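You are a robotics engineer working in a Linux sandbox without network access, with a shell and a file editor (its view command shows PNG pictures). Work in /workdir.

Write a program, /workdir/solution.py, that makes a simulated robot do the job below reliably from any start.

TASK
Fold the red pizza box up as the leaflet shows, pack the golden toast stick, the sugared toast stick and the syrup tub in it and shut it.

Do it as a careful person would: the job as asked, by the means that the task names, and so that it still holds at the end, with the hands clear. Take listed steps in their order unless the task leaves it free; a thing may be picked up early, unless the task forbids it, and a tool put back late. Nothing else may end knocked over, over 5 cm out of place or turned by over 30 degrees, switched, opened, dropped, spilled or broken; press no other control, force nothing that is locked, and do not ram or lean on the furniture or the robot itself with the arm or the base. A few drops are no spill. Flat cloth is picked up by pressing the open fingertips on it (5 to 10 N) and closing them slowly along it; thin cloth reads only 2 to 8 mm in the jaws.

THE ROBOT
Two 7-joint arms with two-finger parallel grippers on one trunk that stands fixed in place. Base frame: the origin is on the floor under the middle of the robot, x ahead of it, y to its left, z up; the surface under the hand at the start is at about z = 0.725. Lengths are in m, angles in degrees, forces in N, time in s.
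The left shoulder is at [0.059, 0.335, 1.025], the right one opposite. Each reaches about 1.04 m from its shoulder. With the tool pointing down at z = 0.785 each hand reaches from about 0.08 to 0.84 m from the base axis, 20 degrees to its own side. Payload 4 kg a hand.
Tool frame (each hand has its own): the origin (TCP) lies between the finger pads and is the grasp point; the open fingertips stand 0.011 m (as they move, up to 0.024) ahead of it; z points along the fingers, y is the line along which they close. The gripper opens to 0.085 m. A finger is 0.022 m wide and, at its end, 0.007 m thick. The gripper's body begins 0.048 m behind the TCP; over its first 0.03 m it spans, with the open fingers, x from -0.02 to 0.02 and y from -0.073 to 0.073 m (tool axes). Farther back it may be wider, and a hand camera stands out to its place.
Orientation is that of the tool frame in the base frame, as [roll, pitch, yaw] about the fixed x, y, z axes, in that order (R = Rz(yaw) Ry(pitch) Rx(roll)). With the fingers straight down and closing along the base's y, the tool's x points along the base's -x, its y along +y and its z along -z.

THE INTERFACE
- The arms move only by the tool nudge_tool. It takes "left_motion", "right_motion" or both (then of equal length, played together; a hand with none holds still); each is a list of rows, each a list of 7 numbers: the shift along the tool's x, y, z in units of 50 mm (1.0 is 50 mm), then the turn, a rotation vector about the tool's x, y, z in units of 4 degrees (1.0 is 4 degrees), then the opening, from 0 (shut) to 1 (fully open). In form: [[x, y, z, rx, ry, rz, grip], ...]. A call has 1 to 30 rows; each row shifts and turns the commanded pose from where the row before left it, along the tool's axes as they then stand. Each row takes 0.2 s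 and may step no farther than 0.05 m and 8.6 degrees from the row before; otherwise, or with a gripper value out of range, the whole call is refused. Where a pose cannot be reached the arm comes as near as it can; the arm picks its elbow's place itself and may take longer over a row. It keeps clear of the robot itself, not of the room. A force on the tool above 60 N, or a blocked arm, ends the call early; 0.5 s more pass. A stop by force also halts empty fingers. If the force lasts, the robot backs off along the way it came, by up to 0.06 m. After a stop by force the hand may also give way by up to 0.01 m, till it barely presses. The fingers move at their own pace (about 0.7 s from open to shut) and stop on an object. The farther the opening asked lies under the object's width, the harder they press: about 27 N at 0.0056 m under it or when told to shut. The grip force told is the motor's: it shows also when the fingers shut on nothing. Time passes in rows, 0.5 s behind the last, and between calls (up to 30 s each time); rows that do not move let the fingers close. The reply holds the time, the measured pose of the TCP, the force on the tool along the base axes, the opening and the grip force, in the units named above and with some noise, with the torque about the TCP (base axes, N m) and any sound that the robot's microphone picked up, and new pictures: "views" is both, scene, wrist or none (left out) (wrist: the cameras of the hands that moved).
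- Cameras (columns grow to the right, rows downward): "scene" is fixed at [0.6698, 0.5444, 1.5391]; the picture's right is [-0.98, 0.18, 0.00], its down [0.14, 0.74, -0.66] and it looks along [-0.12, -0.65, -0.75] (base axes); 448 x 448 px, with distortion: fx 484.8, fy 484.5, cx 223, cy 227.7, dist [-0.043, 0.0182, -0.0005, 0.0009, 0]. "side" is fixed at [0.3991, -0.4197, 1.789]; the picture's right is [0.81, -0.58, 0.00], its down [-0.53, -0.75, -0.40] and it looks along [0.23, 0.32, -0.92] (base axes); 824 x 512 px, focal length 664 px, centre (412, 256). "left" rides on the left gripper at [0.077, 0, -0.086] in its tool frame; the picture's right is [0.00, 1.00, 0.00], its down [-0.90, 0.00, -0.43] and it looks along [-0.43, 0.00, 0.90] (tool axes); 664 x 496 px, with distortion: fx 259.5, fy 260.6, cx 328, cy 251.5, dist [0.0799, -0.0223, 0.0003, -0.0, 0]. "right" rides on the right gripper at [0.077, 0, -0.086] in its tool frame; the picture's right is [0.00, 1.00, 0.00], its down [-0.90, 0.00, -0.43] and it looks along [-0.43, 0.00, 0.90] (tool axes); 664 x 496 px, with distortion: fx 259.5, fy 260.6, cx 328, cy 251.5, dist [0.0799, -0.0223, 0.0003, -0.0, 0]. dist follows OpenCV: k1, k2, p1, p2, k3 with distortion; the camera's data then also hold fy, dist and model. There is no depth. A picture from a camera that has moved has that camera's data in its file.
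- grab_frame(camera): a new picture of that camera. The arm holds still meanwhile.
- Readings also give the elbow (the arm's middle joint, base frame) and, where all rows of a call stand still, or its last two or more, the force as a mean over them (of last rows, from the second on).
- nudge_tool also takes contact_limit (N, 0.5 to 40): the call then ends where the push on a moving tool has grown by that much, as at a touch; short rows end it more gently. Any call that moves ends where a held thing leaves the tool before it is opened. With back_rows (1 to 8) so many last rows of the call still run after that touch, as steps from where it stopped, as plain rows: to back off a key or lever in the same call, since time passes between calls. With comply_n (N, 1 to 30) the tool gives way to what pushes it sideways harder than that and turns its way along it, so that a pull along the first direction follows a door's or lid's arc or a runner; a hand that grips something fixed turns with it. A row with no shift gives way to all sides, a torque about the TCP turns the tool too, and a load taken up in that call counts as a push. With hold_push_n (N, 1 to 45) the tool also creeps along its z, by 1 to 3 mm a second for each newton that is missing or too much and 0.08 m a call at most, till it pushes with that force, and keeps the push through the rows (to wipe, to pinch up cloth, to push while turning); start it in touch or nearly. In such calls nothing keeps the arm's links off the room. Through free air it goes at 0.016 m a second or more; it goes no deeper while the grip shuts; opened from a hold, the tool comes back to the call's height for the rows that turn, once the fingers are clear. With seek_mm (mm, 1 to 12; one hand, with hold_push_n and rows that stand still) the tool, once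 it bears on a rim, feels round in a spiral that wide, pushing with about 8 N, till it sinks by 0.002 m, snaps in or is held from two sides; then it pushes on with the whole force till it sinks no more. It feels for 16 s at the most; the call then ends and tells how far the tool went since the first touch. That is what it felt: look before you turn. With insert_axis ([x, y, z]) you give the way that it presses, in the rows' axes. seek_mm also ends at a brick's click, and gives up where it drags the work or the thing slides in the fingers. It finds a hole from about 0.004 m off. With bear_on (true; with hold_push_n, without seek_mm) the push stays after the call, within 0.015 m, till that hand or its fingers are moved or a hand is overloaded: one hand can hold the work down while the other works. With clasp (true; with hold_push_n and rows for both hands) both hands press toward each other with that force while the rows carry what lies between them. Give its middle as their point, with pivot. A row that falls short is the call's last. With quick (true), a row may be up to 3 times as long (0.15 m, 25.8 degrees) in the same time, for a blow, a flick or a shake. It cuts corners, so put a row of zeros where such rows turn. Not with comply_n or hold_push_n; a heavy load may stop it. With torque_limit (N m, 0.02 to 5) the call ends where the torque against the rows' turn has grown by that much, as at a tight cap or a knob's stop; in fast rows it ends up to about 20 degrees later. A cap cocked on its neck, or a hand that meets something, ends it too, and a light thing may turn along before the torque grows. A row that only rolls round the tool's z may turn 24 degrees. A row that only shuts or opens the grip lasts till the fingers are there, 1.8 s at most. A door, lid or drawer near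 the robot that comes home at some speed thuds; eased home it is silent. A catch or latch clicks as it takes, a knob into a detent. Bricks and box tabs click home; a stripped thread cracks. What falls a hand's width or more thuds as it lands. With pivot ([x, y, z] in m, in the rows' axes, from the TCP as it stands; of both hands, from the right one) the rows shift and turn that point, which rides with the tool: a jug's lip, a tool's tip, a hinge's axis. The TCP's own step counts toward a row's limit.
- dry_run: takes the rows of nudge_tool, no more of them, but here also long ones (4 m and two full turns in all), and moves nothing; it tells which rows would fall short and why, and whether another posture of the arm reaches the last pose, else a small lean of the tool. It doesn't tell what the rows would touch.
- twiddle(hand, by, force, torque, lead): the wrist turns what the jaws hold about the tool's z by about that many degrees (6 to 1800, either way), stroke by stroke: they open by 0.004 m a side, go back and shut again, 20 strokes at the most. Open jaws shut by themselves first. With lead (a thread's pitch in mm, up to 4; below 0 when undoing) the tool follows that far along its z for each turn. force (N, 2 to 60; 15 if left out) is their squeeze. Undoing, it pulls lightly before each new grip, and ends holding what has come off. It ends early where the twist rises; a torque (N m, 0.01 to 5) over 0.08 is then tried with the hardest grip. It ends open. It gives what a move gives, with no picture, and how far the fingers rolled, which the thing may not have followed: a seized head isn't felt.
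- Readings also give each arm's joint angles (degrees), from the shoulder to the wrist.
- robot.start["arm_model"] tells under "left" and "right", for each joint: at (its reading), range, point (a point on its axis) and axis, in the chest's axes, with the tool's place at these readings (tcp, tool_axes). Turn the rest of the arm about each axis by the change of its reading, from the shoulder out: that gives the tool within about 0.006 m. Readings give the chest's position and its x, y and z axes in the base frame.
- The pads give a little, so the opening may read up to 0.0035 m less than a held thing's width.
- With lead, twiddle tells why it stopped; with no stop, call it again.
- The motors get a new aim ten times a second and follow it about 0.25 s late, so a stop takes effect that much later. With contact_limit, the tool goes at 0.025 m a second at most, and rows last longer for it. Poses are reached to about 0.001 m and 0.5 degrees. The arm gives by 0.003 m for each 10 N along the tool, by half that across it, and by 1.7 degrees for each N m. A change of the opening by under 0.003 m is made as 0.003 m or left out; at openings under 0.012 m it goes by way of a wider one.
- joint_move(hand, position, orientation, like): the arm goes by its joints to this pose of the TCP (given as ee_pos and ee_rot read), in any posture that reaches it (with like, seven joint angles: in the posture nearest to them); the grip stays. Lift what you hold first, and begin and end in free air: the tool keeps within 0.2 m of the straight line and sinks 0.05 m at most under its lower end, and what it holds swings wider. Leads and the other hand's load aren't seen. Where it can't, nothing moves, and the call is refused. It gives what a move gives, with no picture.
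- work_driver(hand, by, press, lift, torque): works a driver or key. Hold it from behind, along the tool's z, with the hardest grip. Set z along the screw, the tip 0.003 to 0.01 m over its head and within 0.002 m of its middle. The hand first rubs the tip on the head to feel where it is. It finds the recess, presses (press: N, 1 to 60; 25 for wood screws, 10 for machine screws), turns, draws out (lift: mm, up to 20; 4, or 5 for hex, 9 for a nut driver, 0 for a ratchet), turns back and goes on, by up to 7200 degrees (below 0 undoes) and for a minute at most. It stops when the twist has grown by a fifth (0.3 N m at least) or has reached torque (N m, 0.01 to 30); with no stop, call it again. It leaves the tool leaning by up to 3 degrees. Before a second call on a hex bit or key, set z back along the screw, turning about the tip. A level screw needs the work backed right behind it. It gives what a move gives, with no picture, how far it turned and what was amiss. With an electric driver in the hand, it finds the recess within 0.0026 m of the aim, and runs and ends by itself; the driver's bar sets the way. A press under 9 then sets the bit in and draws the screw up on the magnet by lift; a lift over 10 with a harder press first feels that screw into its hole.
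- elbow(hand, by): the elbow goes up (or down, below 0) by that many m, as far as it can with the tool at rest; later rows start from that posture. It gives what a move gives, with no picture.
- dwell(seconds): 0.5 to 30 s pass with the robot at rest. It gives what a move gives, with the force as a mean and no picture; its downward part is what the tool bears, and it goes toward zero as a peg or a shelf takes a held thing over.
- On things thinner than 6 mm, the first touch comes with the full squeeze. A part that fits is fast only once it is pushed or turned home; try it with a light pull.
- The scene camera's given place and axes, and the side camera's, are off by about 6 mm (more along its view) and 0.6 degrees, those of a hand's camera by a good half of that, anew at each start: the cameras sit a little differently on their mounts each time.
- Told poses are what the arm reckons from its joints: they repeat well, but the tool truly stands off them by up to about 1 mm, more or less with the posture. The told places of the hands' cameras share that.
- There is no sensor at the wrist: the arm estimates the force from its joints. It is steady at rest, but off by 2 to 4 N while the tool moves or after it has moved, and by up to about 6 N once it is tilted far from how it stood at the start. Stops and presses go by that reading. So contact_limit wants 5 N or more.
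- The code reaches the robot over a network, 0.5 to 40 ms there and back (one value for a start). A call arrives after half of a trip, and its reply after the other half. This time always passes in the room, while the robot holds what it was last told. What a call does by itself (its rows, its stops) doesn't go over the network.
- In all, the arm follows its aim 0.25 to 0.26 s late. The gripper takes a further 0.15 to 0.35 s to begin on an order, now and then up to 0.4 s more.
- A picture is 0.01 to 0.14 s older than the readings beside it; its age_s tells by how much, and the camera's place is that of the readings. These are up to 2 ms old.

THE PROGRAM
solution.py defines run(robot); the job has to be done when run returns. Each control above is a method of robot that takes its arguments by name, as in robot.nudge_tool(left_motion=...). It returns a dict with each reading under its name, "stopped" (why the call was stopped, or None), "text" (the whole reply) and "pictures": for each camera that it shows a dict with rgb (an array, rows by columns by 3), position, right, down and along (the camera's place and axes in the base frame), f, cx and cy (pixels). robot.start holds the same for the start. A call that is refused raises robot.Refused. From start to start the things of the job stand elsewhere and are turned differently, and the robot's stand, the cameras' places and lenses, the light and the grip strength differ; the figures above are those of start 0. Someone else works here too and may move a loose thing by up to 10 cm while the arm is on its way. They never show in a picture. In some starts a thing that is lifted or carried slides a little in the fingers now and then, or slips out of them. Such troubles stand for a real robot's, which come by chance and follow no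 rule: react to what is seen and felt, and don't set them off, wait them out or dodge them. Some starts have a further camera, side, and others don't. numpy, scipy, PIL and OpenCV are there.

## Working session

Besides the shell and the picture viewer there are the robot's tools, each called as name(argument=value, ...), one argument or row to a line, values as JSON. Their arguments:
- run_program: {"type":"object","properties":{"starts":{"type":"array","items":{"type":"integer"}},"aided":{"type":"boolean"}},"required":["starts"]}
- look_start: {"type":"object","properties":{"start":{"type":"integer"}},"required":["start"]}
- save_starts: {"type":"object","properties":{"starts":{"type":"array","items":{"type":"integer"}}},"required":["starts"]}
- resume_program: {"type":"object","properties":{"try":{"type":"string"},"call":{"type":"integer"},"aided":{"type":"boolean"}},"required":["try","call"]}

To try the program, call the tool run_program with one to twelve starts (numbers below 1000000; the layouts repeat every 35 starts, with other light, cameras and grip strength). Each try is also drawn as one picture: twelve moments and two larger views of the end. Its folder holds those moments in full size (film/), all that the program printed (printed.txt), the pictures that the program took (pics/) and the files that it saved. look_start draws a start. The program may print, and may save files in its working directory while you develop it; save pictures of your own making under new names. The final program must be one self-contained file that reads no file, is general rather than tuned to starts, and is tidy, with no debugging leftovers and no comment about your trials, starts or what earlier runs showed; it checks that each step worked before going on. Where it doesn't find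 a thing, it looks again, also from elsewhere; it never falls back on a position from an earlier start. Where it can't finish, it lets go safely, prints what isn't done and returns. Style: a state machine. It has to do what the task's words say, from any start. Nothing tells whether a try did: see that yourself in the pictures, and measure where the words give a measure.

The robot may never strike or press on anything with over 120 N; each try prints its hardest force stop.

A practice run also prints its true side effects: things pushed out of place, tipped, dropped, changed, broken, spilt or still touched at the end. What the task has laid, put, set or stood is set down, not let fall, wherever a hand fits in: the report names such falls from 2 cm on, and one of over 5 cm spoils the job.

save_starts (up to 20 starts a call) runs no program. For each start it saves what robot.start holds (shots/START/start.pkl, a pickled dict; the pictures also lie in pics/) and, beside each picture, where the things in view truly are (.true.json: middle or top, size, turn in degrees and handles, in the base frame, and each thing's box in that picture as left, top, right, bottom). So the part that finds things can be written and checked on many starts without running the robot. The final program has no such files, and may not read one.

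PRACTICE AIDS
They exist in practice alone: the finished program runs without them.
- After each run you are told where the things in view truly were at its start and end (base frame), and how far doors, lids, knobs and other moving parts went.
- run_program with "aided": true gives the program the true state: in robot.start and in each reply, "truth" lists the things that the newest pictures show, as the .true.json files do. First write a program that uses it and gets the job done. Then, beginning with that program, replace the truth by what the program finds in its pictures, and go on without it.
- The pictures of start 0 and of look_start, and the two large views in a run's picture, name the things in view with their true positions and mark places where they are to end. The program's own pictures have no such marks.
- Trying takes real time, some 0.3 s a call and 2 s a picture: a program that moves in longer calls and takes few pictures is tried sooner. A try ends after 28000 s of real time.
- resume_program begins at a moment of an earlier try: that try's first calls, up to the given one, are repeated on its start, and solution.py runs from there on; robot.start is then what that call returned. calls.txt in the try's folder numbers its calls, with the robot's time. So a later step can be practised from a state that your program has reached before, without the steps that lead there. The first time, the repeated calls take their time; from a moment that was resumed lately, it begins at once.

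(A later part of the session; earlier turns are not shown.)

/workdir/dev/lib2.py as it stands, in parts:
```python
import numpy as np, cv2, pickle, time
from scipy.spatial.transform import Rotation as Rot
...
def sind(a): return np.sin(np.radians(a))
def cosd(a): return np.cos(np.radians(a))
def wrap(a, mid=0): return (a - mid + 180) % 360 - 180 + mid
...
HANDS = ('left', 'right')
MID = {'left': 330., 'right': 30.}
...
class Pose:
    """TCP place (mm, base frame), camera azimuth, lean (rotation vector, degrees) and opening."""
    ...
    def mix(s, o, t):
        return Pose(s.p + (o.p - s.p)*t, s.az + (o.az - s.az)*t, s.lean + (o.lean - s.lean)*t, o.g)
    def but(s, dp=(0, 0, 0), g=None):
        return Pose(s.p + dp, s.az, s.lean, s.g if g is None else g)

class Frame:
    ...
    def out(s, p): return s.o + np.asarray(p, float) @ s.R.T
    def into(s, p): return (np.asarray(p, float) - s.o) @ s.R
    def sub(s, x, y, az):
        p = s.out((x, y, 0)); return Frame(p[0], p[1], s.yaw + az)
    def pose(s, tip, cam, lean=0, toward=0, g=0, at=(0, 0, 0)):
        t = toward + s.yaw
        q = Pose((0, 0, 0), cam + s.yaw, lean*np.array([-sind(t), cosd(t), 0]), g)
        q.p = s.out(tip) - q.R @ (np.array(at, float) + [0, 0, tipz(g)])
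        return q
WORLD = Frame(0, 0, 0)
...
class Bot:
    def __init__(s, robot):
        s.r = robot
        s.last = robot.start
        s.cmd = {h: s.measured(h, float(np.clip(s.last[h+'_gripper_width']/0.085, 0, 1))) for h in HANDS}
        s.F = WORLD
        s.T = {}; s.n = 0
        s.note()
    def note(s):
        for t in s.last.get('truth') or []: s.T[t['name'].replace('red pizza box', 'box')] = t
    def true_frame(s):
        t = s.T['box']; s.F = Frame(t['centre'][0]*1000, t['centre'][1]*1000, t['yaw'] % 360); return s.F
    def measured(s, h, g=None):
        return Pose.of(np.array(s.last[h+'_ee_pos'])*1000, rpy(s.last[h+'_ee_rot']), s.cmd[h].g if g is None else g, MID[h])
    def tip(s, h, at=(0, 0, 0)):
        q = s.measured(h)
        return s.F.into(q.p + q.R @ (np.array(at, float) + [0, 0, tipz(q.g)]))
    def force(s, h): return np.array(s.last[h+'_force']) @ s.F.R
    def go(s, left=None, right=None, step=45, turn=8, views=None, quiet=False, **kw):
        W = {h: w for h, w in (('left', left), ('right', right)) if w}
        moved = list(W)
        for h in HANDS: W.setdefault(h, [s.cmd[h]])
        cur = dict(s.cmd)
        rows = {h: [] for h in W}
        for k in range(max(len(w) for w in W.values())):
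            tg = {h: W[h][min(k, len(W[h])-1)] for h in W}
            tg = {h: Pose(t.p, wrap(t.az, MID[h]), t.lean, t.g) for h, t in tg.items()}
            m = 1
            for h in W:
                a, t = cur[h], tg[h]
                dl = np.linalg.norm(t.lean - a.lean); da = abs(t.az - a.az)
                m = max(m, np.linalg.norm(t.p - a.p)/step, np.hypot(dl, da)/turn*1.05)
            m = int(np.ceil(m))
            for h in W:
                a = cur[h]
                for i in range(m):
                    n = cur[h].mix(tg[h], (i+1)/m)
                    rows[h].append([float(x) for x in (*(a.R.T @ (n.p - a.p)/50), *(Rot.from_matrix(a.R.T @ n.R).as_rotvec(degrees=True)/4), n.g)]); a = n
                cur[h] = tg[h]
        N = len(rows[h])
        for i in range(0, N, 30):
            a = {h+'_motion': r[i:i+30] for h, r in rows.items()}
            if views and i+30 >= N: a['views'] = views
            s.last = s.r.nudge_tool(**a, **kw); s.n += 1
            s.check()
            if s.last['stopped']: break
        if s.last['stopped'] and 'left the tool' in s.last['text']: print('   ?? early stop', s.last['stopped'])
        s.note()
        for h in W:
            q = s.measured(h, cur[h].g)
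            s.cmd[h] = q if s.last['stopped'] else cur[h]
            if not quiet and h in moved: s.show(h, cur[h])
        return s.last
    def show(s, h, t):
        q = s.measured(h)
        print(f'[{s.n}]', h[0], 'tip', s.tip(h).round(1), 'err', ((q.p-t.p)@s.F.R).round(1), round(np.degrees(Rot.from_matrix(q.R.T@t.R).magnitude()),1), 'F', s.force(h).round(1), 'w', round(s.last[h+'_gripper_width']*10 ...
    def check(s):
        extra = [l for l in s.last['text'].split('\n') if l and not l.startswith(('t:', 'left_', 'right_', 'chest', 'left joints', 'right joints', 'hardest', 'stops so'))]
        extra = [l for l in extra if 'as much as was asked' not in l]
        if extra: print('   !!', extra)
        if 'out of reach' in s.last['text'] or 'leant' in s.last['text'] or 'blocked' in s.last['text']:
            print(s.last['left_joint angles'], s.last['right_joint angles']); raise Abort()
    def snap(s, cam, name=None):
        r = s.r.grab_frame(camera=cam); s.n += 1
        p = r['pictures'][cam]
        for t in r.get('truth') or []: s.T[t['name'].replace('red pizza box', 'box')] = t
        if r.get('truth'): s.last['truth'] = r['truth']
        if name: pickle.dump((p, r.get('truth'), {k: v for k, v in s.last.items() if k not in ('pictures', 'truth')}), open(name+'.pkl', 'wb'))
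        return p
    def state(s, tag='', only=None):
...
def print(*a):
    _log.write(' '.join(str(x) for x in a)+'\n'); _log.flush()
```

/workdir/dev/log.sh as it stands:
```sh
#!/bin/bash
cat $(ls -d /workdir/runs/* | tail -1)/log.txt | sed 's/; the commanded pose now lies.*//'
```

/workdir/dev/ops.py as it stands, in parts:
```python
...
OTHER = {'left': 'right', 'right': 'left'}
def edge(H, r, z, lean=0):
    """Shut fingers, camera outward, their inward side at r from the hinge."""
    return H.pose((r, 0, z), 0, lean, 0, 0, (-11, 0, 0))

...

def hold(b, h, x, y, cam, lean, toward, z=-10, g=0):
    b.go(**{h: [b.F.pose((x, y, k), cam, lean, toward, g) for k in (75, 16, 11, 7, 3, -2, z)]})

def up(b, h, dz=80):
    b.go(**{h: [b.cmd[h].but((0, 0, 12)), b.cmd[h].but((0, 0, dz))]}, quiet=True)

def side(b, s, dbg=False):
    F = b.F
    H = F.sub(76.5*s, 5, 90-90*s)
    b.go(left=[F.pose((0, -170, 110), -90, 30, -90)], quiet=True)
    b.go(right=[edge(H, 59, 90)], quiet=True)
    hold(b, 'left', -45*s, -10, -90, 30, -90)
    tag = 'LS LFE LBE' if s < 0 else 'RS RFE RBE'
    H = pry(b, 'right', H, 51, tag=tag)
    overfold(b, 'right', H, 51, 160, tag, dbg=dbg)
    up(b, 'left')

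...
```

```bash
cd /workdir; python3 - <<'E'
s=open('dev/ops.py').read()
a=s.index('def pry'); e=s.index('def hold')
s=s[:a]+'''def push_of(b, h, H): return (np.array(b.last[h+'_force']) @ H.R)[0]

def pry(b, h, H, w, top=50, tag=None):
    o = OTHER[h]; rest = b.cmd[o]
    P = lambda r, z: edge(H, r, z)
    b.go(**{h: [P(w+8, z) for z in (30, 8, 4, 1, -1.5)]}, quiet=True)
    r = w - 12
    brace = rest.but(H.R[:, 0]*np.clip(0.75*(9 + push_of(b, o, H)), 0, 12))
    for _ in range(3):
        b.go(**{h: [P(r, -1)], o: [brace]}, step=5)
        f = push_of(b, h, H)
        if f > 13.5: break
        r -= (15.5 - f)*0.9
    shift = H.into(b.F.out(b.tip(h, (-11, 0, 0))))[0] + 2 - w
    H = H.sub(shift, 0, 0); r -= shift
    print('    shift', round(shift, 1), 'r', round(r, 1))
    b.go(**{h: [P(r*cosd(a), r*sind(a)) for a in np.linspace(0, top, 9)]}); b.state('pried', tag)
    t = H.into(b.F.out(b.tip(h, (-11, 0, 0))))
    shift = t[0] - np.sqrt((w-2)**2 - t[2]**2); print('    shift', round(shift, 1))
    H = H.sub(shift, 0, 0)
    b.go(**{h: [P(w+7, r*sind(top)-4)], o: [rest]}, step=10, quiet=True); b.state('sprung', tag)
    return H

def overfold(b, h, H, w, A, tag=None, dbg=False):
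    P = lambda r, z: edge(H, r, z)
    def arc(a): return P(np.interp(a, [20, 60, 100], [w-6, w-5, w-11])*cosd(a)+1.5*sind(a), min(w*sind(a)-13, 1.5+(w-11)*sind(a)))
    b.go(**{h: [P(w+5, 3), P(w-3, 3)]}, step=20, quiet=True)
    if dbg:
        for a in np.arange(20, A+1, 10): b.go(**{h: [arc(a)]}); b.state(a, tag)
    else: b.go(**{h: [arc(a) for a in np.arange(20, A+1, 10)]}); b.state(A, tag)
    b.go(**{h: [arc(a) for a in np.arange(A, 79, -20)]+[P(w-20, w-12), P(w-16, 80)]}, quiet=True); b.state('released', tag)

def ear(b, h, s, t, cam=180, E=160):
    F = b.F
    def at(e, z=14, r=42):
        d = np.array([-s*sind(e), t*cosd(e)]); n = np.array([s*cosd(e), t*sind(e)])
        p = np.array([79*s, 78.5*t]) + r*d + (1.5 + 11*abs(n[0]) + 6.5*abs(n[1]))*n
        return F.pose((*p, z), cam)
    start = lambda z: F.pose((120*s, 122*t, z), cam)
    b.go(**{h: [start(85), start(14)]}, quiet=True)
    b.go(**{h: [at(e) for e in np.arange(0, E+1, 10)]}); b.state('ear', 'LS RS LFE RFE LBE RBE')
    b.go(**{h: [at(e) for e in np.arange(E, 69, -15)]+[at(60), at(60, 85)]}, quiet=True); b.state('released', 'LS RS LFE RFE LBE RBE')

'''+s[e:]
s=s.replace("z=-10, g=0","z=-13, g=0").replace("3, -2, z)]","3, -3, z)]").replace("51, 160, tag","51, 150, tag")
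open('dev/ops.py','w').write(s)
E
cat > dev/e7.py <<'E'
def main(robot):
    b = Bot(robot); F = b.true_frame(); b.state()
    side(b, 1)
    F = b.true_frame()
    b.go(left=[F.pose((0, -30, 90), -90, 30, -90)], right=[F.pose((120, 122, 100), 180)], quiet=True)
    hold(b, 'left', 0, -30, -90, 30, -90, -4)
    ear(b, 'right', 1, 1); ear(b, 'right', -1, 1)
    b.snap('right')
    up(b, 'left', 100)
    F = b.true_frame()
    b.go(left=[F.pose((0, -160, 130), -90, 10, -90), F.pose((120, -122, 100), 180)], right=[F.pose((0, 100, 120), 90, 20, 90)], quiet=True)
    hold(b, 'right', 0, 30, 90, 20, 90, -4)
    ear(b, 'left', 1, -1); ear(b, 'left', -1, -1)
    b.snap('left'); b.state()
    up(b, 'right', 100)
E
cat dev/lib2.py dev/ops.py dev/e7.py > solution.py; sed -n 33,37p runs/023_start26/calls.txt
```

```text
33 45.9 s grab_frame
34 46.8 s nudge_tool
35 49.7 s nudge_tool
36 52.4 s nudge_tool
37 54.1 s nudge_tool
```

resume_program(
  try="runs/023_start26",
  call=33,
  aided=true,
)

```text
start 26: the program ran to its end; ended at 118 s after 31 calls; force stops 0; side effects: none; picture: runs/024_start26/film.png
truly, at the start (base frame, m): red pizza box middle [0.563, -0.149, 0.726], turned -177.0 degrees; golden toast stick middle [0.529, 0.118, 0.743], turned -84.0 degrees; red pizza box inside top [0.563, -0.151, 0.728], turned -177.0 degrees; sugared toast stick middle [0.589, 0.12, 0.743], turned -93.0 degrees; syrup tub middle [0.654, 0.122, 0.747], turned -88.0 degrees; purple straw middle [0.62, 0.3, 0.8], turned 0.0 degrees; yellow straw middle [0.67, 0.3, 0.8], turned 0.0 degrees; red pizza box back wall middle [0.567, -0.257, 0.726], turned to -0.0 degrees (shut 90.0, open 0.0); red pizza box left back ear middle [0.669, -0.252, 0.726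], turned to 0.0 degrees (shut 90.0, open 0.0); green straw middle [0.72, 0.3, 0.8], turned 0.0 degrees; red pizza box lid middle [0.572, -0.358, 0.726], turned to 0.0 degrees (shut 90.0, open 0.0); red pizza box right back ear middle [0.465, -0.261, 0.726], turned to 0.0 degrees (shut 90.0, open 0.0); purple straw cap middle [0.605, 0.37, 0.735], turned -90.0 degrees; straw holder middle [0.67, 0.3, 0.741], turned 0.0 degrees; red pizza box left lid wing middle [0.664, -0.358, 0.726], turned to 0.0 degrees (shut 90.0, open 0.0); red pizza box left side middle [0.665, -0.145, 0.726], turned to -0.0 degrees (shut 90.0, open 0.0)
truly, at the end (base frame, m): red pizza box middle [0.542, -0.183, 0.726], turned -179.0 degrees; golden toast stick middle [0.529, 0.118, 0.743], turned -84.0 degrees; red pizza box inside top [0.542, -0.185, 0.728], turned -179.0 degrees; sugared toast stick middle [0.589, 0.12, 0.743], turned -93.0 degrees; syrup tub middle [0.654, 0.122, 0.747], turned -88.0 degrees; red pizza box left front ear middle [0.599, -0.099, 0.761], turned to 79.7 degrees (shut 90.0, open 0.0); red pizza box right back ear middle [0.481, -0.267, 0.762], turned to 81.6 degrees (shut 90.0, open 0.0); red pizza box left back ear middle [0.603, -0.265, 0.761], turned to 80.4 degrees (shut 90.0, open 0.0); red pizza box front wall middle [0.54, -0.076, 0.727], turned to 0.1 degrees (shut 90.0, open 0.0); red pizza box wall top middle [0.539, -0.047, 0.727], turned to -0.0 degrees (shut 90.0, open 0.0); red pizza box inner wall middle [0.539, -0.019, 0.727], turned to -0.0 degrees (shut 90.0, open 0.0); red pizza box left side middle [0.628, -0.182, 0.75], turned to 68.5 degrees (shut 90.0, open 0.0); red pizza box right front ear middle [0.478, -0.102, 0.762], turned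 to 81.8 degrees (shut 90.0, open 0.0); red pizza box right side middle [0.454, -0.185, 0.749], turned to 63.3 degrees (shut 90.0, open 0.0); red pizza box back wall middle [0.544, -0.291, 0.727], turned to 0.1 degrees (shut 90.0, open 0.0); red pizza box lid middle [0.546, -0.393, 0.727], turned to -0.1 degrees (shut 90.0, open 0.0)
truly, parts that move: red pizza box back wall turns from 90 (shut) to 0 (open) degrees: -0 at the start, -0 to 0.2 on the way, 0.1 at the end; red pizza box left back ear turns from 90 (shut) to 0 (open) degrees: 0 at the start, -20.7 to 157.2 on the way, 80.4 at the end; red pizza box lid turns from 90 (shut) to 0 (open) degrees: 0 at the start, -0.1 to 0 on the way, -0.1 at the end; red pizza box right back ear turns from 90 (shut) to 0 (open) degrees: 0 at the start, -14.2 to 160.6 on the way, 81.6 at the end; red pizza box left lid wing turns from 90 (shut) to 0 (open) degrees: 0 at the start, 0 to 0.1 on the way, 0.1 at the end; red pizza box left side turns from 90 (shut) to 0 (open) degrees: -0 at the start, -0 to 144.9 on the way, 68.5 at the end; red pizza box left front ear turns from 90 (shut) to 0 (open) degrees: -0 at the start, -20.7 to 156.5 on the way, 79.7 at the end; red pizza box inner wall turns from 90 (shut) to 0 (open) degrees: 0 at the start, 0 to 0 on the way, -0 at the end
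```

```bash
cd /workdir; dev/log.sh | cut -c1-150 | sed 's/box \[/[/; s/, 0.72.\]/]/; s/tilt 0//'
```

```text
     [0.533, -0.181] 180.0  LS=76 LBE=-9 LFE=-9 BW=0 IW=0 FW=0 WT=0 RS=0 LLW=0 RFE=0
[3] l tip [-46.4  -8.2   7.2] err [-1.3  1.5 20.1] 0.8 F [ 6.8 -4.8 27.2] w 0.0 q [29, 63, -8, 67, -31, 38, -99]
[5] l tip [-46.6  -8.1   7.4] err [-12.3   1.5  20.2] 2.1 F [-7.9  1.3 20.9] w 0.0 q [29, 62, -9, 69, -31, 34, -98]
[5] r tip [136.9   5.1   0. ] err [9.8 0.1 1. ] 1.5 F [16.6  1.   9.8] w 0.0 q [-8, 50, -46, 119, 59, 39, 102]
    shift 0.4 r 38.6
[6] r tip [123.7   6.8  29.9] err [10.3  1.7  0.4] 1.7 F [17.1  3.2  7.8] w 0.0 q [-12, 48, -50, 116, 53, 45, 108]
    pried [0.539, -0.183] -180.0  RS=34 RBE=0 RFE=0
    shift -3.3
    sprung [0.539, -0.183] -180.0  RS=12 RBE=0 RFE=0
[9] r tip [53.9  4.1 21.5] err [ 3.  -0.9  9. ] 0.2 F [11.4  1.5 19.7] w 0.0 q [-12, 53, -49, 105, 53, 49, 115]
    150 [0.542, -0.184] -180.0  RS=143 RBE=-14 RFE=-14
    released [0.542, -0.184] -180.0  RS=72 RBE=-6 RFE=-6
[13] l tip [ -1.4 -29.7   7.4] err [-1.3  0.2 11.3] 0.4 F [ 3.3 -2.  15.4] w 0.0 q [27, 59, -11, 78, -32, 30, -96]
[15] r tip [51.2 43.3 12.8] err [-0.3 -0.5 -1.2] 0.1 F [-2.3  1.2  0. ] w 0.0 q [8, 42, -7, 107, 9, 32, -20]
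    ear [0.542, -0.184] -179.0  RBE=161 RS=68 LS=76 LFE=-9 RFE=-6 LBE=-8
    released [0.542, -0.184] -179.0  RBE=82 LS=76 RS=55 LFE=-9 RFE=-5
[18] r tip [-51.4  44.2  13. ] err [-0.   0.4 -1. ] 0.2 F [0.3 1.4 0.6] w 0.0 q [6, 50, -8, 85, 8, 45, -16]
    ear [0.542, -0.184] -179.0  LBE=157 LS=73 RS=55 LFE=-9 RFE=-5 RBE=82
    released [0.542, -0.184] -179.0  LBE=80 LS=68 RS=55 LFE=-8 RFE=-5 RBE=82
[23] r tip [-0.6 30.1  5.9] err [-0.6  0.  10. ] 0.1 F [ 6.3  3.7 22.8] w 0.0 q [-1, 48, -2, 99, -31, 38, -64]
[25] l tip [ 51.3 -44.2  13.5] err [-0.1 -0.3 -0.5] 0.2 F [-0.6 -1.6  0.4] w 0.0 q [43, 61, -10, 60, 10, 60, -54]
    ear [0.542, -0.183] -179.0  RFE=160 RS=68 LBE=80 RBE=82 LS=68 LFE=-8
    released [0.542, -0.183] -179.0  LBE=80 RFE=82 RBE=82 LS=68 RS=63 LFE=-8
[28] l tip [-51.  -44.   13.1] err [ 0.3 -0.1 -0.9] 0.2 F [ 1.6 -2.3  0.8] w 0.0 q [39, 74, -10, 29, 10, 77, -45]
    ear [0.542, -0.183] -179.0  LFE=156 LS=73 LBE=80 RBE=82 RS=63 RFE=82
    released [0.542, -0.183] -179.0  LBE=80 RBE=82 LFE=80 LS=68 RS=63 RFE=82
     [0.542, -0.183] -179.0  BW=0 LBE=80 RBE=82 LFE=80 LS=68 RS=63 FW=0 WT=-0 IW=-0 RFE=82 L=-0
```

```bash
cd /workdir; cat >> dev/ops.py <<'E'

FT = 'FW WT IW LS RS LFE RFE'
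def raise_front(b, dbg=False):
    F = b.F
    H = F.sub(0, -137, -90)
    b.go(left=[edge(H, 59, 90)], quiet=True)
    hold(b, 'right', 0, 30, 90, 20, 90, -10)
    H = pry(b, 'left', H, 51, top=60, tag=FT)
    H = F.sub(0, -81.5, -90)
    P = lambda r, z: edge(H, r, z)
    b.go(left=[P(113, 3), P(103, 3)], step=20, quiet=True)
    def arc(a): return P(np.interp(a, [10, 70, 105], [99, 98, 90])*cosd(a), np.interp(a, [10, 70, 105], [104, 102, 100])*sind(a)-12)
    if dbg:
        for a in np.arange(15, 106, 15): b.go(left=[arc(a-7.5), arc(a)]); b.state(a, FT)
    else: b.go(left=[arc(a) for a in np.arange(7.5, 106, 7.5)]); b.state('up', FT)
    b.go(left=[arc(90), arc(75), P(70, 90), P(75, 130)], quiet=True); b.state('released', FT)

def roll(b, dbg=False):
    F = b.F; g = 0.52
    def inner(y, z, lean, g=g): return F.pose((0, y, z), 180, lean, -90, g, (0, g*42.5+3, 0))
    def on(f, u, r=38):
        a = np.array([f, f+u, f+2*u]); l = np.array([51.5, 7, r])
        return -81.5 - l@cosd(a) - 5*sind(a[2]), 1.5 + l@sind(a) - 5*cosd(a[2]) - 3
    b.go(left=[inner(-165, 130, 20), inner(-165, 68, 20)], quiet=True)
    path = [inner(*on(f, u), 20) for f, u in ((45, 10), (60, 10), (75, 10), (90, 12), (92, 20), (92, 28), (92, 36), (92, 44))]
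    path += [inner(-37, z, l) for z, l in ((50, 16), (42, 12), (34, 8), (26, 4), (18, 0), (12, 0))]
    if dbg:
        for p in path: b.go(left=[p]); b.state('', FT)
    else: b.go(left=path); b.state('down', FT)
    for g in (0.42, 0.32, 0.22, 0.12, 0):
        b.go(left=[F.pose((0, min(-78, -78) if g == 0 else -83.5+g*42.5, 12), 180, g=g)]*2); b.state(g, FT)
    b.go(left=[F.pose((0, -78, 12), 180, g=.4)]*3+[F.pose((0, -78, 100), 180, g=.4)]); b.state('open', FT)
E
cat > dev/e8.py <<'E'
def main(robot):
    b = Bot(robot); F = b.true_frame(); b.state()
    raise_front(b, True)
    roll(b, True)
    b.snap('left'); b.state()
    up(b, 'right', 100)
E
cat dev/lib2.py dev/ops.py dev/e8.py > solution.py; tail -3 runs/024_start26/calls.txt
```

```text
62 116.7 s nudge_tool
63 116.7 s grab_frame
64 117.8 s nudge_tool
```

resume_program(
  try="runs/024_start26",
  call=64,
  aided=true,
)

```text
start 26: the program ran to its end; ended at 174 s after 38 calls; force stops 0; side effects: toast box inner is still touched; picture: runs/025_start26/film.png
truly, at the start (base frame, m): red pizza box middle [0.563, -0.149, 0.726], turned -177.0 degrees; golden toast stick middle [0.529, 0.118, 0.743], turned -84.0 degrees; red pizza box inside top [0.563, -0.151, 0.728], turned -177.0 degrees; sugared toast stick middle [0.589, 0.12, 0.743], turned -93.0 degrees; syrup tub middle [0.654, 0.122, 0.747], turned -88.0 degrees; purple straw middle [0.62, 0.3, 0.8], turned 0.0 degrees; yellow straw middle [0.67, 0.3, 0.8], turned 0.0 degrees; red pizza box back wall middle [0.567, -0.257, 0.726], turned to -0.0 degrees (shut 90.0, open 0.0); red pizza box left back ear middle [0.669, -0.252, 0.726], turned to 0.0 degrees (shut 90.0, open 0.0); green straw middle [0.72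, 0.3, 0.8], turned 0.0 degrees; red pizza box lid middle [0.572, -0.358, 0.726], turned to 0.0 degrees (shut 90.0, open 0.0); red pizza box right back ear middle [0.465, -0.261, 0.726], turned to 0.0 degrees (shut 90.0, open 0.0); purple straw cap middle [0.605, 0.37, 0.735], turned -90.0 degrees; straw holder middle [0.67, 0.3, 0.741], turned 0.0 degrees; red pizza box left lid wing middle [0.664, -0.358, 0.726], turned to 0.0 degrees (shut 90.0, open 0.0); red pizza box left side middle [0.665, -0.145, 0.726], turned to -0.0 degrees (shut 90.0, open 0.0)
truly, at the end (base frame, m): red pizza box middle [0.545, -0.188, 0.726], turned -179.0 degrees; golden toast stick middle [0.529, 0.118, 0.743], turned -84.0 degrees; red pizza box inside top [0.545, -0.19, 0.728], turned -179.0 degrees; sugared toast stick middle [0.589, 0.12, 0.743], turned -93.0 degrees; syrup tub middle [0.654, 0.122, 0.747], turned -88.0 degrees; red pizza box inner wall middle [0.543, -0.083, 0.8], turned to 39.4 degrees (shut 90.0, open 0.0); red pizza box wall top middle [0.543, -0.078, 0.773], turned to 6.6 degrees (shut 90.0, open 0.0); red pizza box front wall middle [0.543, -0.093, 0.748], turned to 57.8 degrees (shut 90.0, open 0.0); red pizza box right front ear middle [0.487, -0.107, 0.76], turned to 81.8 degrees (shut 90.0, open 0.0); red pizza box left front ear middle [0.598, -0.104, 0.759], turned to 79.7 degrees (shut 90.0, open 0.0); red pizza box right back ear middle [0.489, -0.272, 0.759], turned to 81.5 degrees (shut 90.0, open 0.0); red pizza box left back ear middle [0.602, -0.27, 0.758], turned to 80.2 degrees (shut 90.0, open 0.0); red pizza box left side middle [0.628, -0.186, 0.751], turned to 75.2 degrees (shut 90.0, open 0.0); red pizza box right side middle [0.461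, -0.19, 0.751], turned to 72.4 degrees (shut 90.0, open 0.0); red pizza box back wall middle [0.547, -0.295, 0.726], turned to -0.0 degrees (shut 90.0, open 0.0); red pizza box lid middle [0.549, -0.397, 0.726], turned to 0.0 degrees (shut 90.0, open 0.0)
truly, parts that move: red pizza box back wall turns from 90 (shut) to 0 (open) degrees: -0 at the start, -0 to 0.4 on the way, -0 at the end; red pizza box left back ear turns from 90 (shut) to 0 (open) degrees: 0 at the start, -8.6 to 157.2 on the way, 80.2 at the end; red pizza box lid turns from 90 (shut) to 0 (open) degrees: 0 at the start, -0.4 to 0 on the way, 0 at the end; red pizza box right back ear turns from 90 (shut) to 0 (open) degrees: 0 at the start, -14.2 to 160.6 on the way, 81.5 at the end; red pizza box left lid wing turns from 90 (shut) to 0 (open) degrees: 0 at the start, 0 to 0.1 on the way, 0.1 at the end; red pizza box left side turns from 90 (shut) to 0 (open) degrees: -0 at the start, -0 to 76 on the way, 75.2 at the end; red pizza box left front ear turns from 90 (shut) to 0 (open) degrees: -8.6 at the start, -8.6 to 156.5 on the way, 79.7 at the end; red pizza box inner wall turns from 90 (shut) to 0 (open) degrees: 0 at the start, 0 to 67 on the way, 39.4 at the end
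```

```bash
cd /workdir; cat > dev/log.sh <<'E'
#!/bin/bash
cat $(ls -d /workdir/runs/* | tail -1)/log.txt | sed 's/; the commanded pose \(now lies\|is now\).*//; s/box \[/[/; s/, 0.72.\]/]/; s/tilt 0//; s/  */ /g; s/\[ /[/g' | if [ "$1" = q ]; then cat; else sed 's/ q \[.*//'; fi | cut -c1-220
E
dev/log.sh
```

```text
 [0.542, -0.183] -179.0 LFE=80 RBE=82 LBE=80 FW=0 WT=-0 IW=-0 LS=68 RFE=82 RS=63 BW=0 L=-0
[2] r tip [-0.2 29.6 5.9] err [-0.1 -0.3 15.9] 0.4 F [8.2 3.4 33.2] w 0.0
[4] l tip [-0.1 -199.6 0.1] err [-0.2 -12.2 1.1] 1.1 F [2.4 -18.6 7.4] w 0.0
[4] r tip [-0.7 29.6 5.8] err [-0.6 3.9 15.9] 0.3 F [8.6 8. 33.6] w 0.0
 shift 2.6 r 36.4
[5] l tip [0.4 -171.4 30.3] err [0.4 -2.5 -1.2] 0.2 F [1.1 -3.4 2.2] w 0.0
 pried [0.544, -0.185] -179.0 IW=41 WT=16 FW=6 LS=68 RS=63 RFE=82 LFE=80
 shift -17.8
 sprung [0.544, -0.185] -179.0 IW=22 WT=7 LS=68 RS=63 FW=4 LFE=80 RFE=82
[8] l tip [-1.2 -189. 15.5] err [-1.1 -1.1 0.6] 0.3 F [0.1 -2.7 -0.9] w 0.0
 15 [0.544, -0.185] -179.0 IW=25 WT=8 FW=4 LS=68 RS=63 LFE=80 RFE=82
[9] l tip [-0.7 -178.1 39.6] err [-0.6 -0.3 -0. ] 0.3 F [0.2 -3.2 0. ] w 0.0
 30 [0.544, -0.185] -179.0 IW=30 WT=11 FW=12 LS=68 RS=63 LFE=80 RFE=82
[10] l tip [-1. -162. 60.8] err [-0.8 -0. 0.1] 0.4 F [-1.3 -3.3 0.8] w 0.0
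 45 [0.544, -0.185] -179.0 IW=35 WT=14 LS=68 FW=22 RS=63 LFE=80 RFE=82
[11] l tip [-0.2 -141.4 77.1] err [-0.1 0.1 0.5] 0.3 F [-1.4 -3.5 1.9] w 0.0
 60 [0.544, -0.185] -179.0 IW=36 WT=14 LS=68 FW=37 RS=63 RFE=82 LFE=80
[12] l tip [-1. -117.6 86.8] err [-0.9 -0.1 0.6] 0.4 F [-0.5 -3.3 0.3] w 0.0
 75 [0.544, -0.185] -179.0 IW=36 WT=14 FW=53 LS=68 RS=63 RFE=82 LFE=80
[13] l tip [-0.5 -92.3 90.1] err [-0.4 0.1 1.3] 0.4 F [-0.4 -2.5 2.5] w 0.0
 90 [0.544, -0.185] -179.0 IW=35 WT=14 FW=70 LS=68 RS=63 RFE=82 LFE=81
[14] l tip [-0.2 -69.4 86.6] err [-0.1 -0.3 2. ] 0.4 F [-0.3 -2.5 3.1] w 0.0
 105 [0.544, -0.185] -179.0 IW=35 WT=14 FW=85 LS=68 RFE=92 RS=63 LFE=90
 released [0.544, -0.185] -179.0 LS=68 RS=63 IW=18 WT=5 LFE=80 RFE=82 FW=40
[17] l tip [-0.9 -166.5 64.7] err [-0.8 -0.5 0.2] 0.4 F [-1.9 -0.1 0.8] w 44.0
 [0.544, -0.184] -179.0 IW=19 WT=6 LS=68 RS=63 FW=46 LFE=80 RFE=82
[18] l tip [-0. -144.9 78.4] err [0. -0.2 0.7] 0.3 F [-1. 0.3 -0.5] w 44.0
 [0.544, -0.184] -179.0 IW=20 WT=6 LS=68 FW=59 RS=63 RFE=82 LFE=80
[19] l tip [-0.8 -121.4 85.3] err [-0.7 -0.7 0.3] 0.3 F [-0.9 -0.8 1.1] w 44.0
 [0.544, -0.184] -179.0 IW=22 WT=7 FW=71 LS=68 RS=63 RFE=82 LFE=81
[20] l tip [-0.4 -93.5 85.8] err [-0.4 -0.8 0.7] 0.3 F [-0.7 -1.6 1.8] w 44.0
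 [0.544, -0.184] -179.0 IW=26 WT=9 FW=83 LS=68 RFE=87 LFE=87 RS=63
[21] l tip [-0.6 -78.8 81.4] err [-0.5 0. 1.9] 0.4 F [-2.6 -1.9 1.5] w 44.4
 [0.544, -0.184] -179.0 IW=28 WT=10 FW=91 RFE=98 LFE=96 LS=69 RS=63
[22] l tip [-0.4 -69.7 73.8] err [-0.4 0.3 1.9] 0.6 F [-1.2 -1.4 3.4] w 44.4
 [0.544, -0.184] -179.0 IW=35 WT=13 FW=94 RFE=106 LFE=103 LS=70 RS=64
[23] l tip [-0.5 -62.5 65.8] err [-0.4 1.1 3.6] 0.7 F [-1. -1.3 4.4] w 44.8
 [0.544, -0.184] -179.0 IW=42 WT=17 FW=96 RFE=114 LFE=110 LS=71 RS=66
[24] l tip [-0.6 -58.1 59.7] err [-0.5 1.7 8.3] 1.2 F [0.5 -2.6 10.6] w 45.6
 [0.544, -0.184] -179.0 IW=49 WT=18 FW=98 RFE=119 LFE=115 LS=72 RS=69
[25] l tip [-0.8 -54.7 57.7] err [-0.7 5.8 14.4] 1.9 F [1.8 0.3 18. ] w 47.6
 [0.545, -0.184] -179.0 IW=53 WT=18 FW=97 RFE=121 LFE=117 LS=73 RS=70
[26] l tip [-1.1 -52.5 56.5] err [-0.9 8.3 19.5] 2.2 F [1.7 1.6 23.3] w 50.4
 [0.545, -0.184] -179.0 IW=56 WT=17 FW=97 RFE=121 LFE=116 LS=73 RS=71
[27] l tip [-2.4 -58.7 38.2] err [-2.3 2.9 7.6] 0.6 F [-1.6 0.5 7.5] w 52.4
 [0.545, -0.184] -179.0 IW=60 WT=16 FW=95 LFE=114 RFE=118 LS=74 RS=71
 !! ['stopped in row 1 (left hand): the held thing left the tool
 ?? early stop stopped in row 1 (left hand): the held thing left the tool
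[28] l tip [-2.4 -59.5 31.9] err [-2.4 2.2 7.6] 0.9 F [0.5 -2.3 4.7] w 54.0
 [0.545, -0.185] -179.0 WT=16 IW=59 FW=94 LFE=110 RFE=115 LS=74 RS=71
 !! ['stopped in row 1 (left hand): the held thing left the tool
 ?? early stop stopped in row 1 (left hand): the held thing left the tool
[29] l tip [-2.9 -61.1 25.1] err [-2.7 0.6 7.1] 1.1 F [0.4 -3.2 5.6] w 60.0
 [0.545, -0.185] -179.0 WT=16 IW=59 FW=96 LFE=114 RFE=118 LS=74 RS=72
[30] l tip [-2.8 -62.6 18.3] err [-2.6 -1. 6.3] 1.2 F [1.1 -7.3 14.2] w 67.7
 [0.545, -0.185] -179.0 WT=17 FW=97 IW=60 LFE=116 RFE=120 LS=75 RS=73
[31] l tip [-2.9 -64.8 15.3] err [-2.7 0.6 3.3] 0.7 F [-1.4 -1.9 11.1] w 72.8
 0.42 [0.545, -0.186] -179.0 FW=96 WT=17 IW=60 LFE=116 RFE=120 LS=75 RS=73
[32] l tip [-2.5 -66.4 15.4] err [-2.4 3.3 3.4] 0.5 F [-3.7 2.3 10.2] w 72.8
 0.32 [0.545, -0.185] -179.0 FW=95 WT=17 IW=61 LFE=115 RFE=119 LS=75 RS=73
[33] l tip [-1.2 -70.2 15.9] err [-1. 3.8 3.9] 0.5 F [-1.5 3.1 10.2] w 73.2
 0.22 [0.545, -0.185] -179.0 FW=94 WT=16 IW=63 RFE=116 LFE=112 LS=74 RS=73
[34] l tip [-1.1 -73.3 16.5] err [-1. 4.9 4.5] 0.6 F [-0.5 3.7 9.9] w 73.2
 0.12 [0.545, -0.185] -179.0 FW=91 WT=16 IW=64 RFE=113 LFE=108 LS=74 RS=72
[35] l tip [-0.9 -74.4 15.6] err [-0.8 3.4 3.6] 0.5 F [-0.5 2.8 8.8] w 72.8
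 0 [0.545, -0.185] -179.0 FW=90 WT=16 IW=67 RFE=112 LFE=108 LS=75 RS=73
[36] l tip [-0.2 -78. 97.1] err [-0.3 -0. -2.9] 0.2 F [-0.6 -1.4 0.1] w 37.2
 open [0.545, -0.188] -179.0 IW=40 WT=7 LS=75 RS=72 FW=60 RFE=82 LFE=80
 [0.545, -0.188] -179.0 IW=40 LBE=80 RBE=82 WT=7 BW=0 LS=75 RS=72 FW=60 RFE=82 LFE=80 L=-0
```

```bash
cd /workdir; python3 - <<'E'
s=open('dev/lib2.py').read()
a=s.index('    def go('); e=s.index('    def show(')
s=s[:a]+'''    def go(s, left=None, right=None, step=45, turn=8, views=None, quiet=False, **kw):
        moved = [h for h, w in (('left', left), ('right', right)) if w]
        W = [w or [s.cmd[h]] for h, w in zip(HANDS, (left, right))]
        todo = [[Pose(t.p, wrap(t.az, MID[h]), t.lean, t.g) for h, t in ((h, w[min(k, len(w)-1)]) for h, w in zip(HANDS, W))]
                for k in range(max(map(len, W)))]
        goal = todo[-1]
        while todo:
            path = [[s.aim[h] for h in HANDS]]
            for tg in todo:
                cur = path[-1]
                m = max(max(np.linalg.norm(t.p - a.p)/step, np.hypot(np.linalg.norm(t.lean - a.lean), t.az - a.az)/turn*1.05) for a, t in zip(cur, tg))
                m = max(1, int(np.ceil(m - 1e-6)))
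                path += [[a.mix(t, (i+1)/m) for a, t in zip(cur, tg)] for i in range(m)]
            n = min(30, len(path)-1)
            rows = {h+'_motion': [[float(x) for x in (*(a[j].R.T @ (c[j].p - a[j].p)/50), *(Rot.from_matrix(a[j].R.T @ c[j].R).as_rotvec(degrees=True)/4), c[j].g)]
                                  for a, c in zip(path[:n], path[1:])] for j, h in enumerate(HANDS)}
            if views and n == len(path)-1: rows['views'] = views
            s.last = s.r.nudge_tool(**rows, **kw); s.n += 1
            s.check()
            s.aim = dict(zip(HANDS, path[n])); todo = path[n+1:]
            if s.last['stopped']:
                k = int(re.search(r'row (\\d+)', s.last['text']).group(1))
                s.aim = {h: s.measured(h, q.g) for h, q in zip(HANDS, path[min(k, n)])}
                if 'left the tool' in s.last['stopped']: todo = path[min(k, n):]
                else:
                    goal = [s.aim[h] if h in moved else s.cmd[h] for h in HANDS]; break
        s.note()
        s.cmd = dict(zip(HANDS, goal))
        if not quiet:
            for h in moved: s.show(h, s.cmd[h])
        return s.last
'''+s[e:]
s=s.replace("        s.F = WORLD\n","        s.aim = dict(s.cmd)\n        s.F = WORLD\n").replace("import numpy as np, cv2,","import re, numpy as np, cv2,")
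open('dev/lib2.py','w').write(s)
s=open('dev/ops.py').read()
s+='''
def clamp(b):
    F = b.F
    P = lambda z, g: F.pose((0, 86, z), 90, 10, 90, g)
    b.go(right=[P(100, 1), P(70, 1), P(70, 1)], quiet=True)
    for z, g in ((62, 1), (57, .95), (52, .9), (47, .85), (43, .85)):
        b.go(right=[P(z, g)]); b.state('', 'LS RS LBE RBE')
'''
open('dev/ops.py','w').write(s)
E
cat > dev/e8.py <<'E'
def main(robot):
    b = Bot(robot); F = b.true_frame(); b.state()
    up(b, 'right', 100)
    clamp(b)
    roll(b, True)
    b.snap('left'); b.state()
    up(b, 'right', 100)
E
cat dev/lib2.py dev/ops.py dev/e8.py > solution.py; sed -n 77,82p runs/025_start26/calls.txt
```

```text
77 136.8 s nudge_tool
78 137.7 s nudge_tool
79 139.2 s nudge_tool
80 142.7 s nudge_tool
81 143.6 s nudge_tool
82 144.2 s nudge_tool
```

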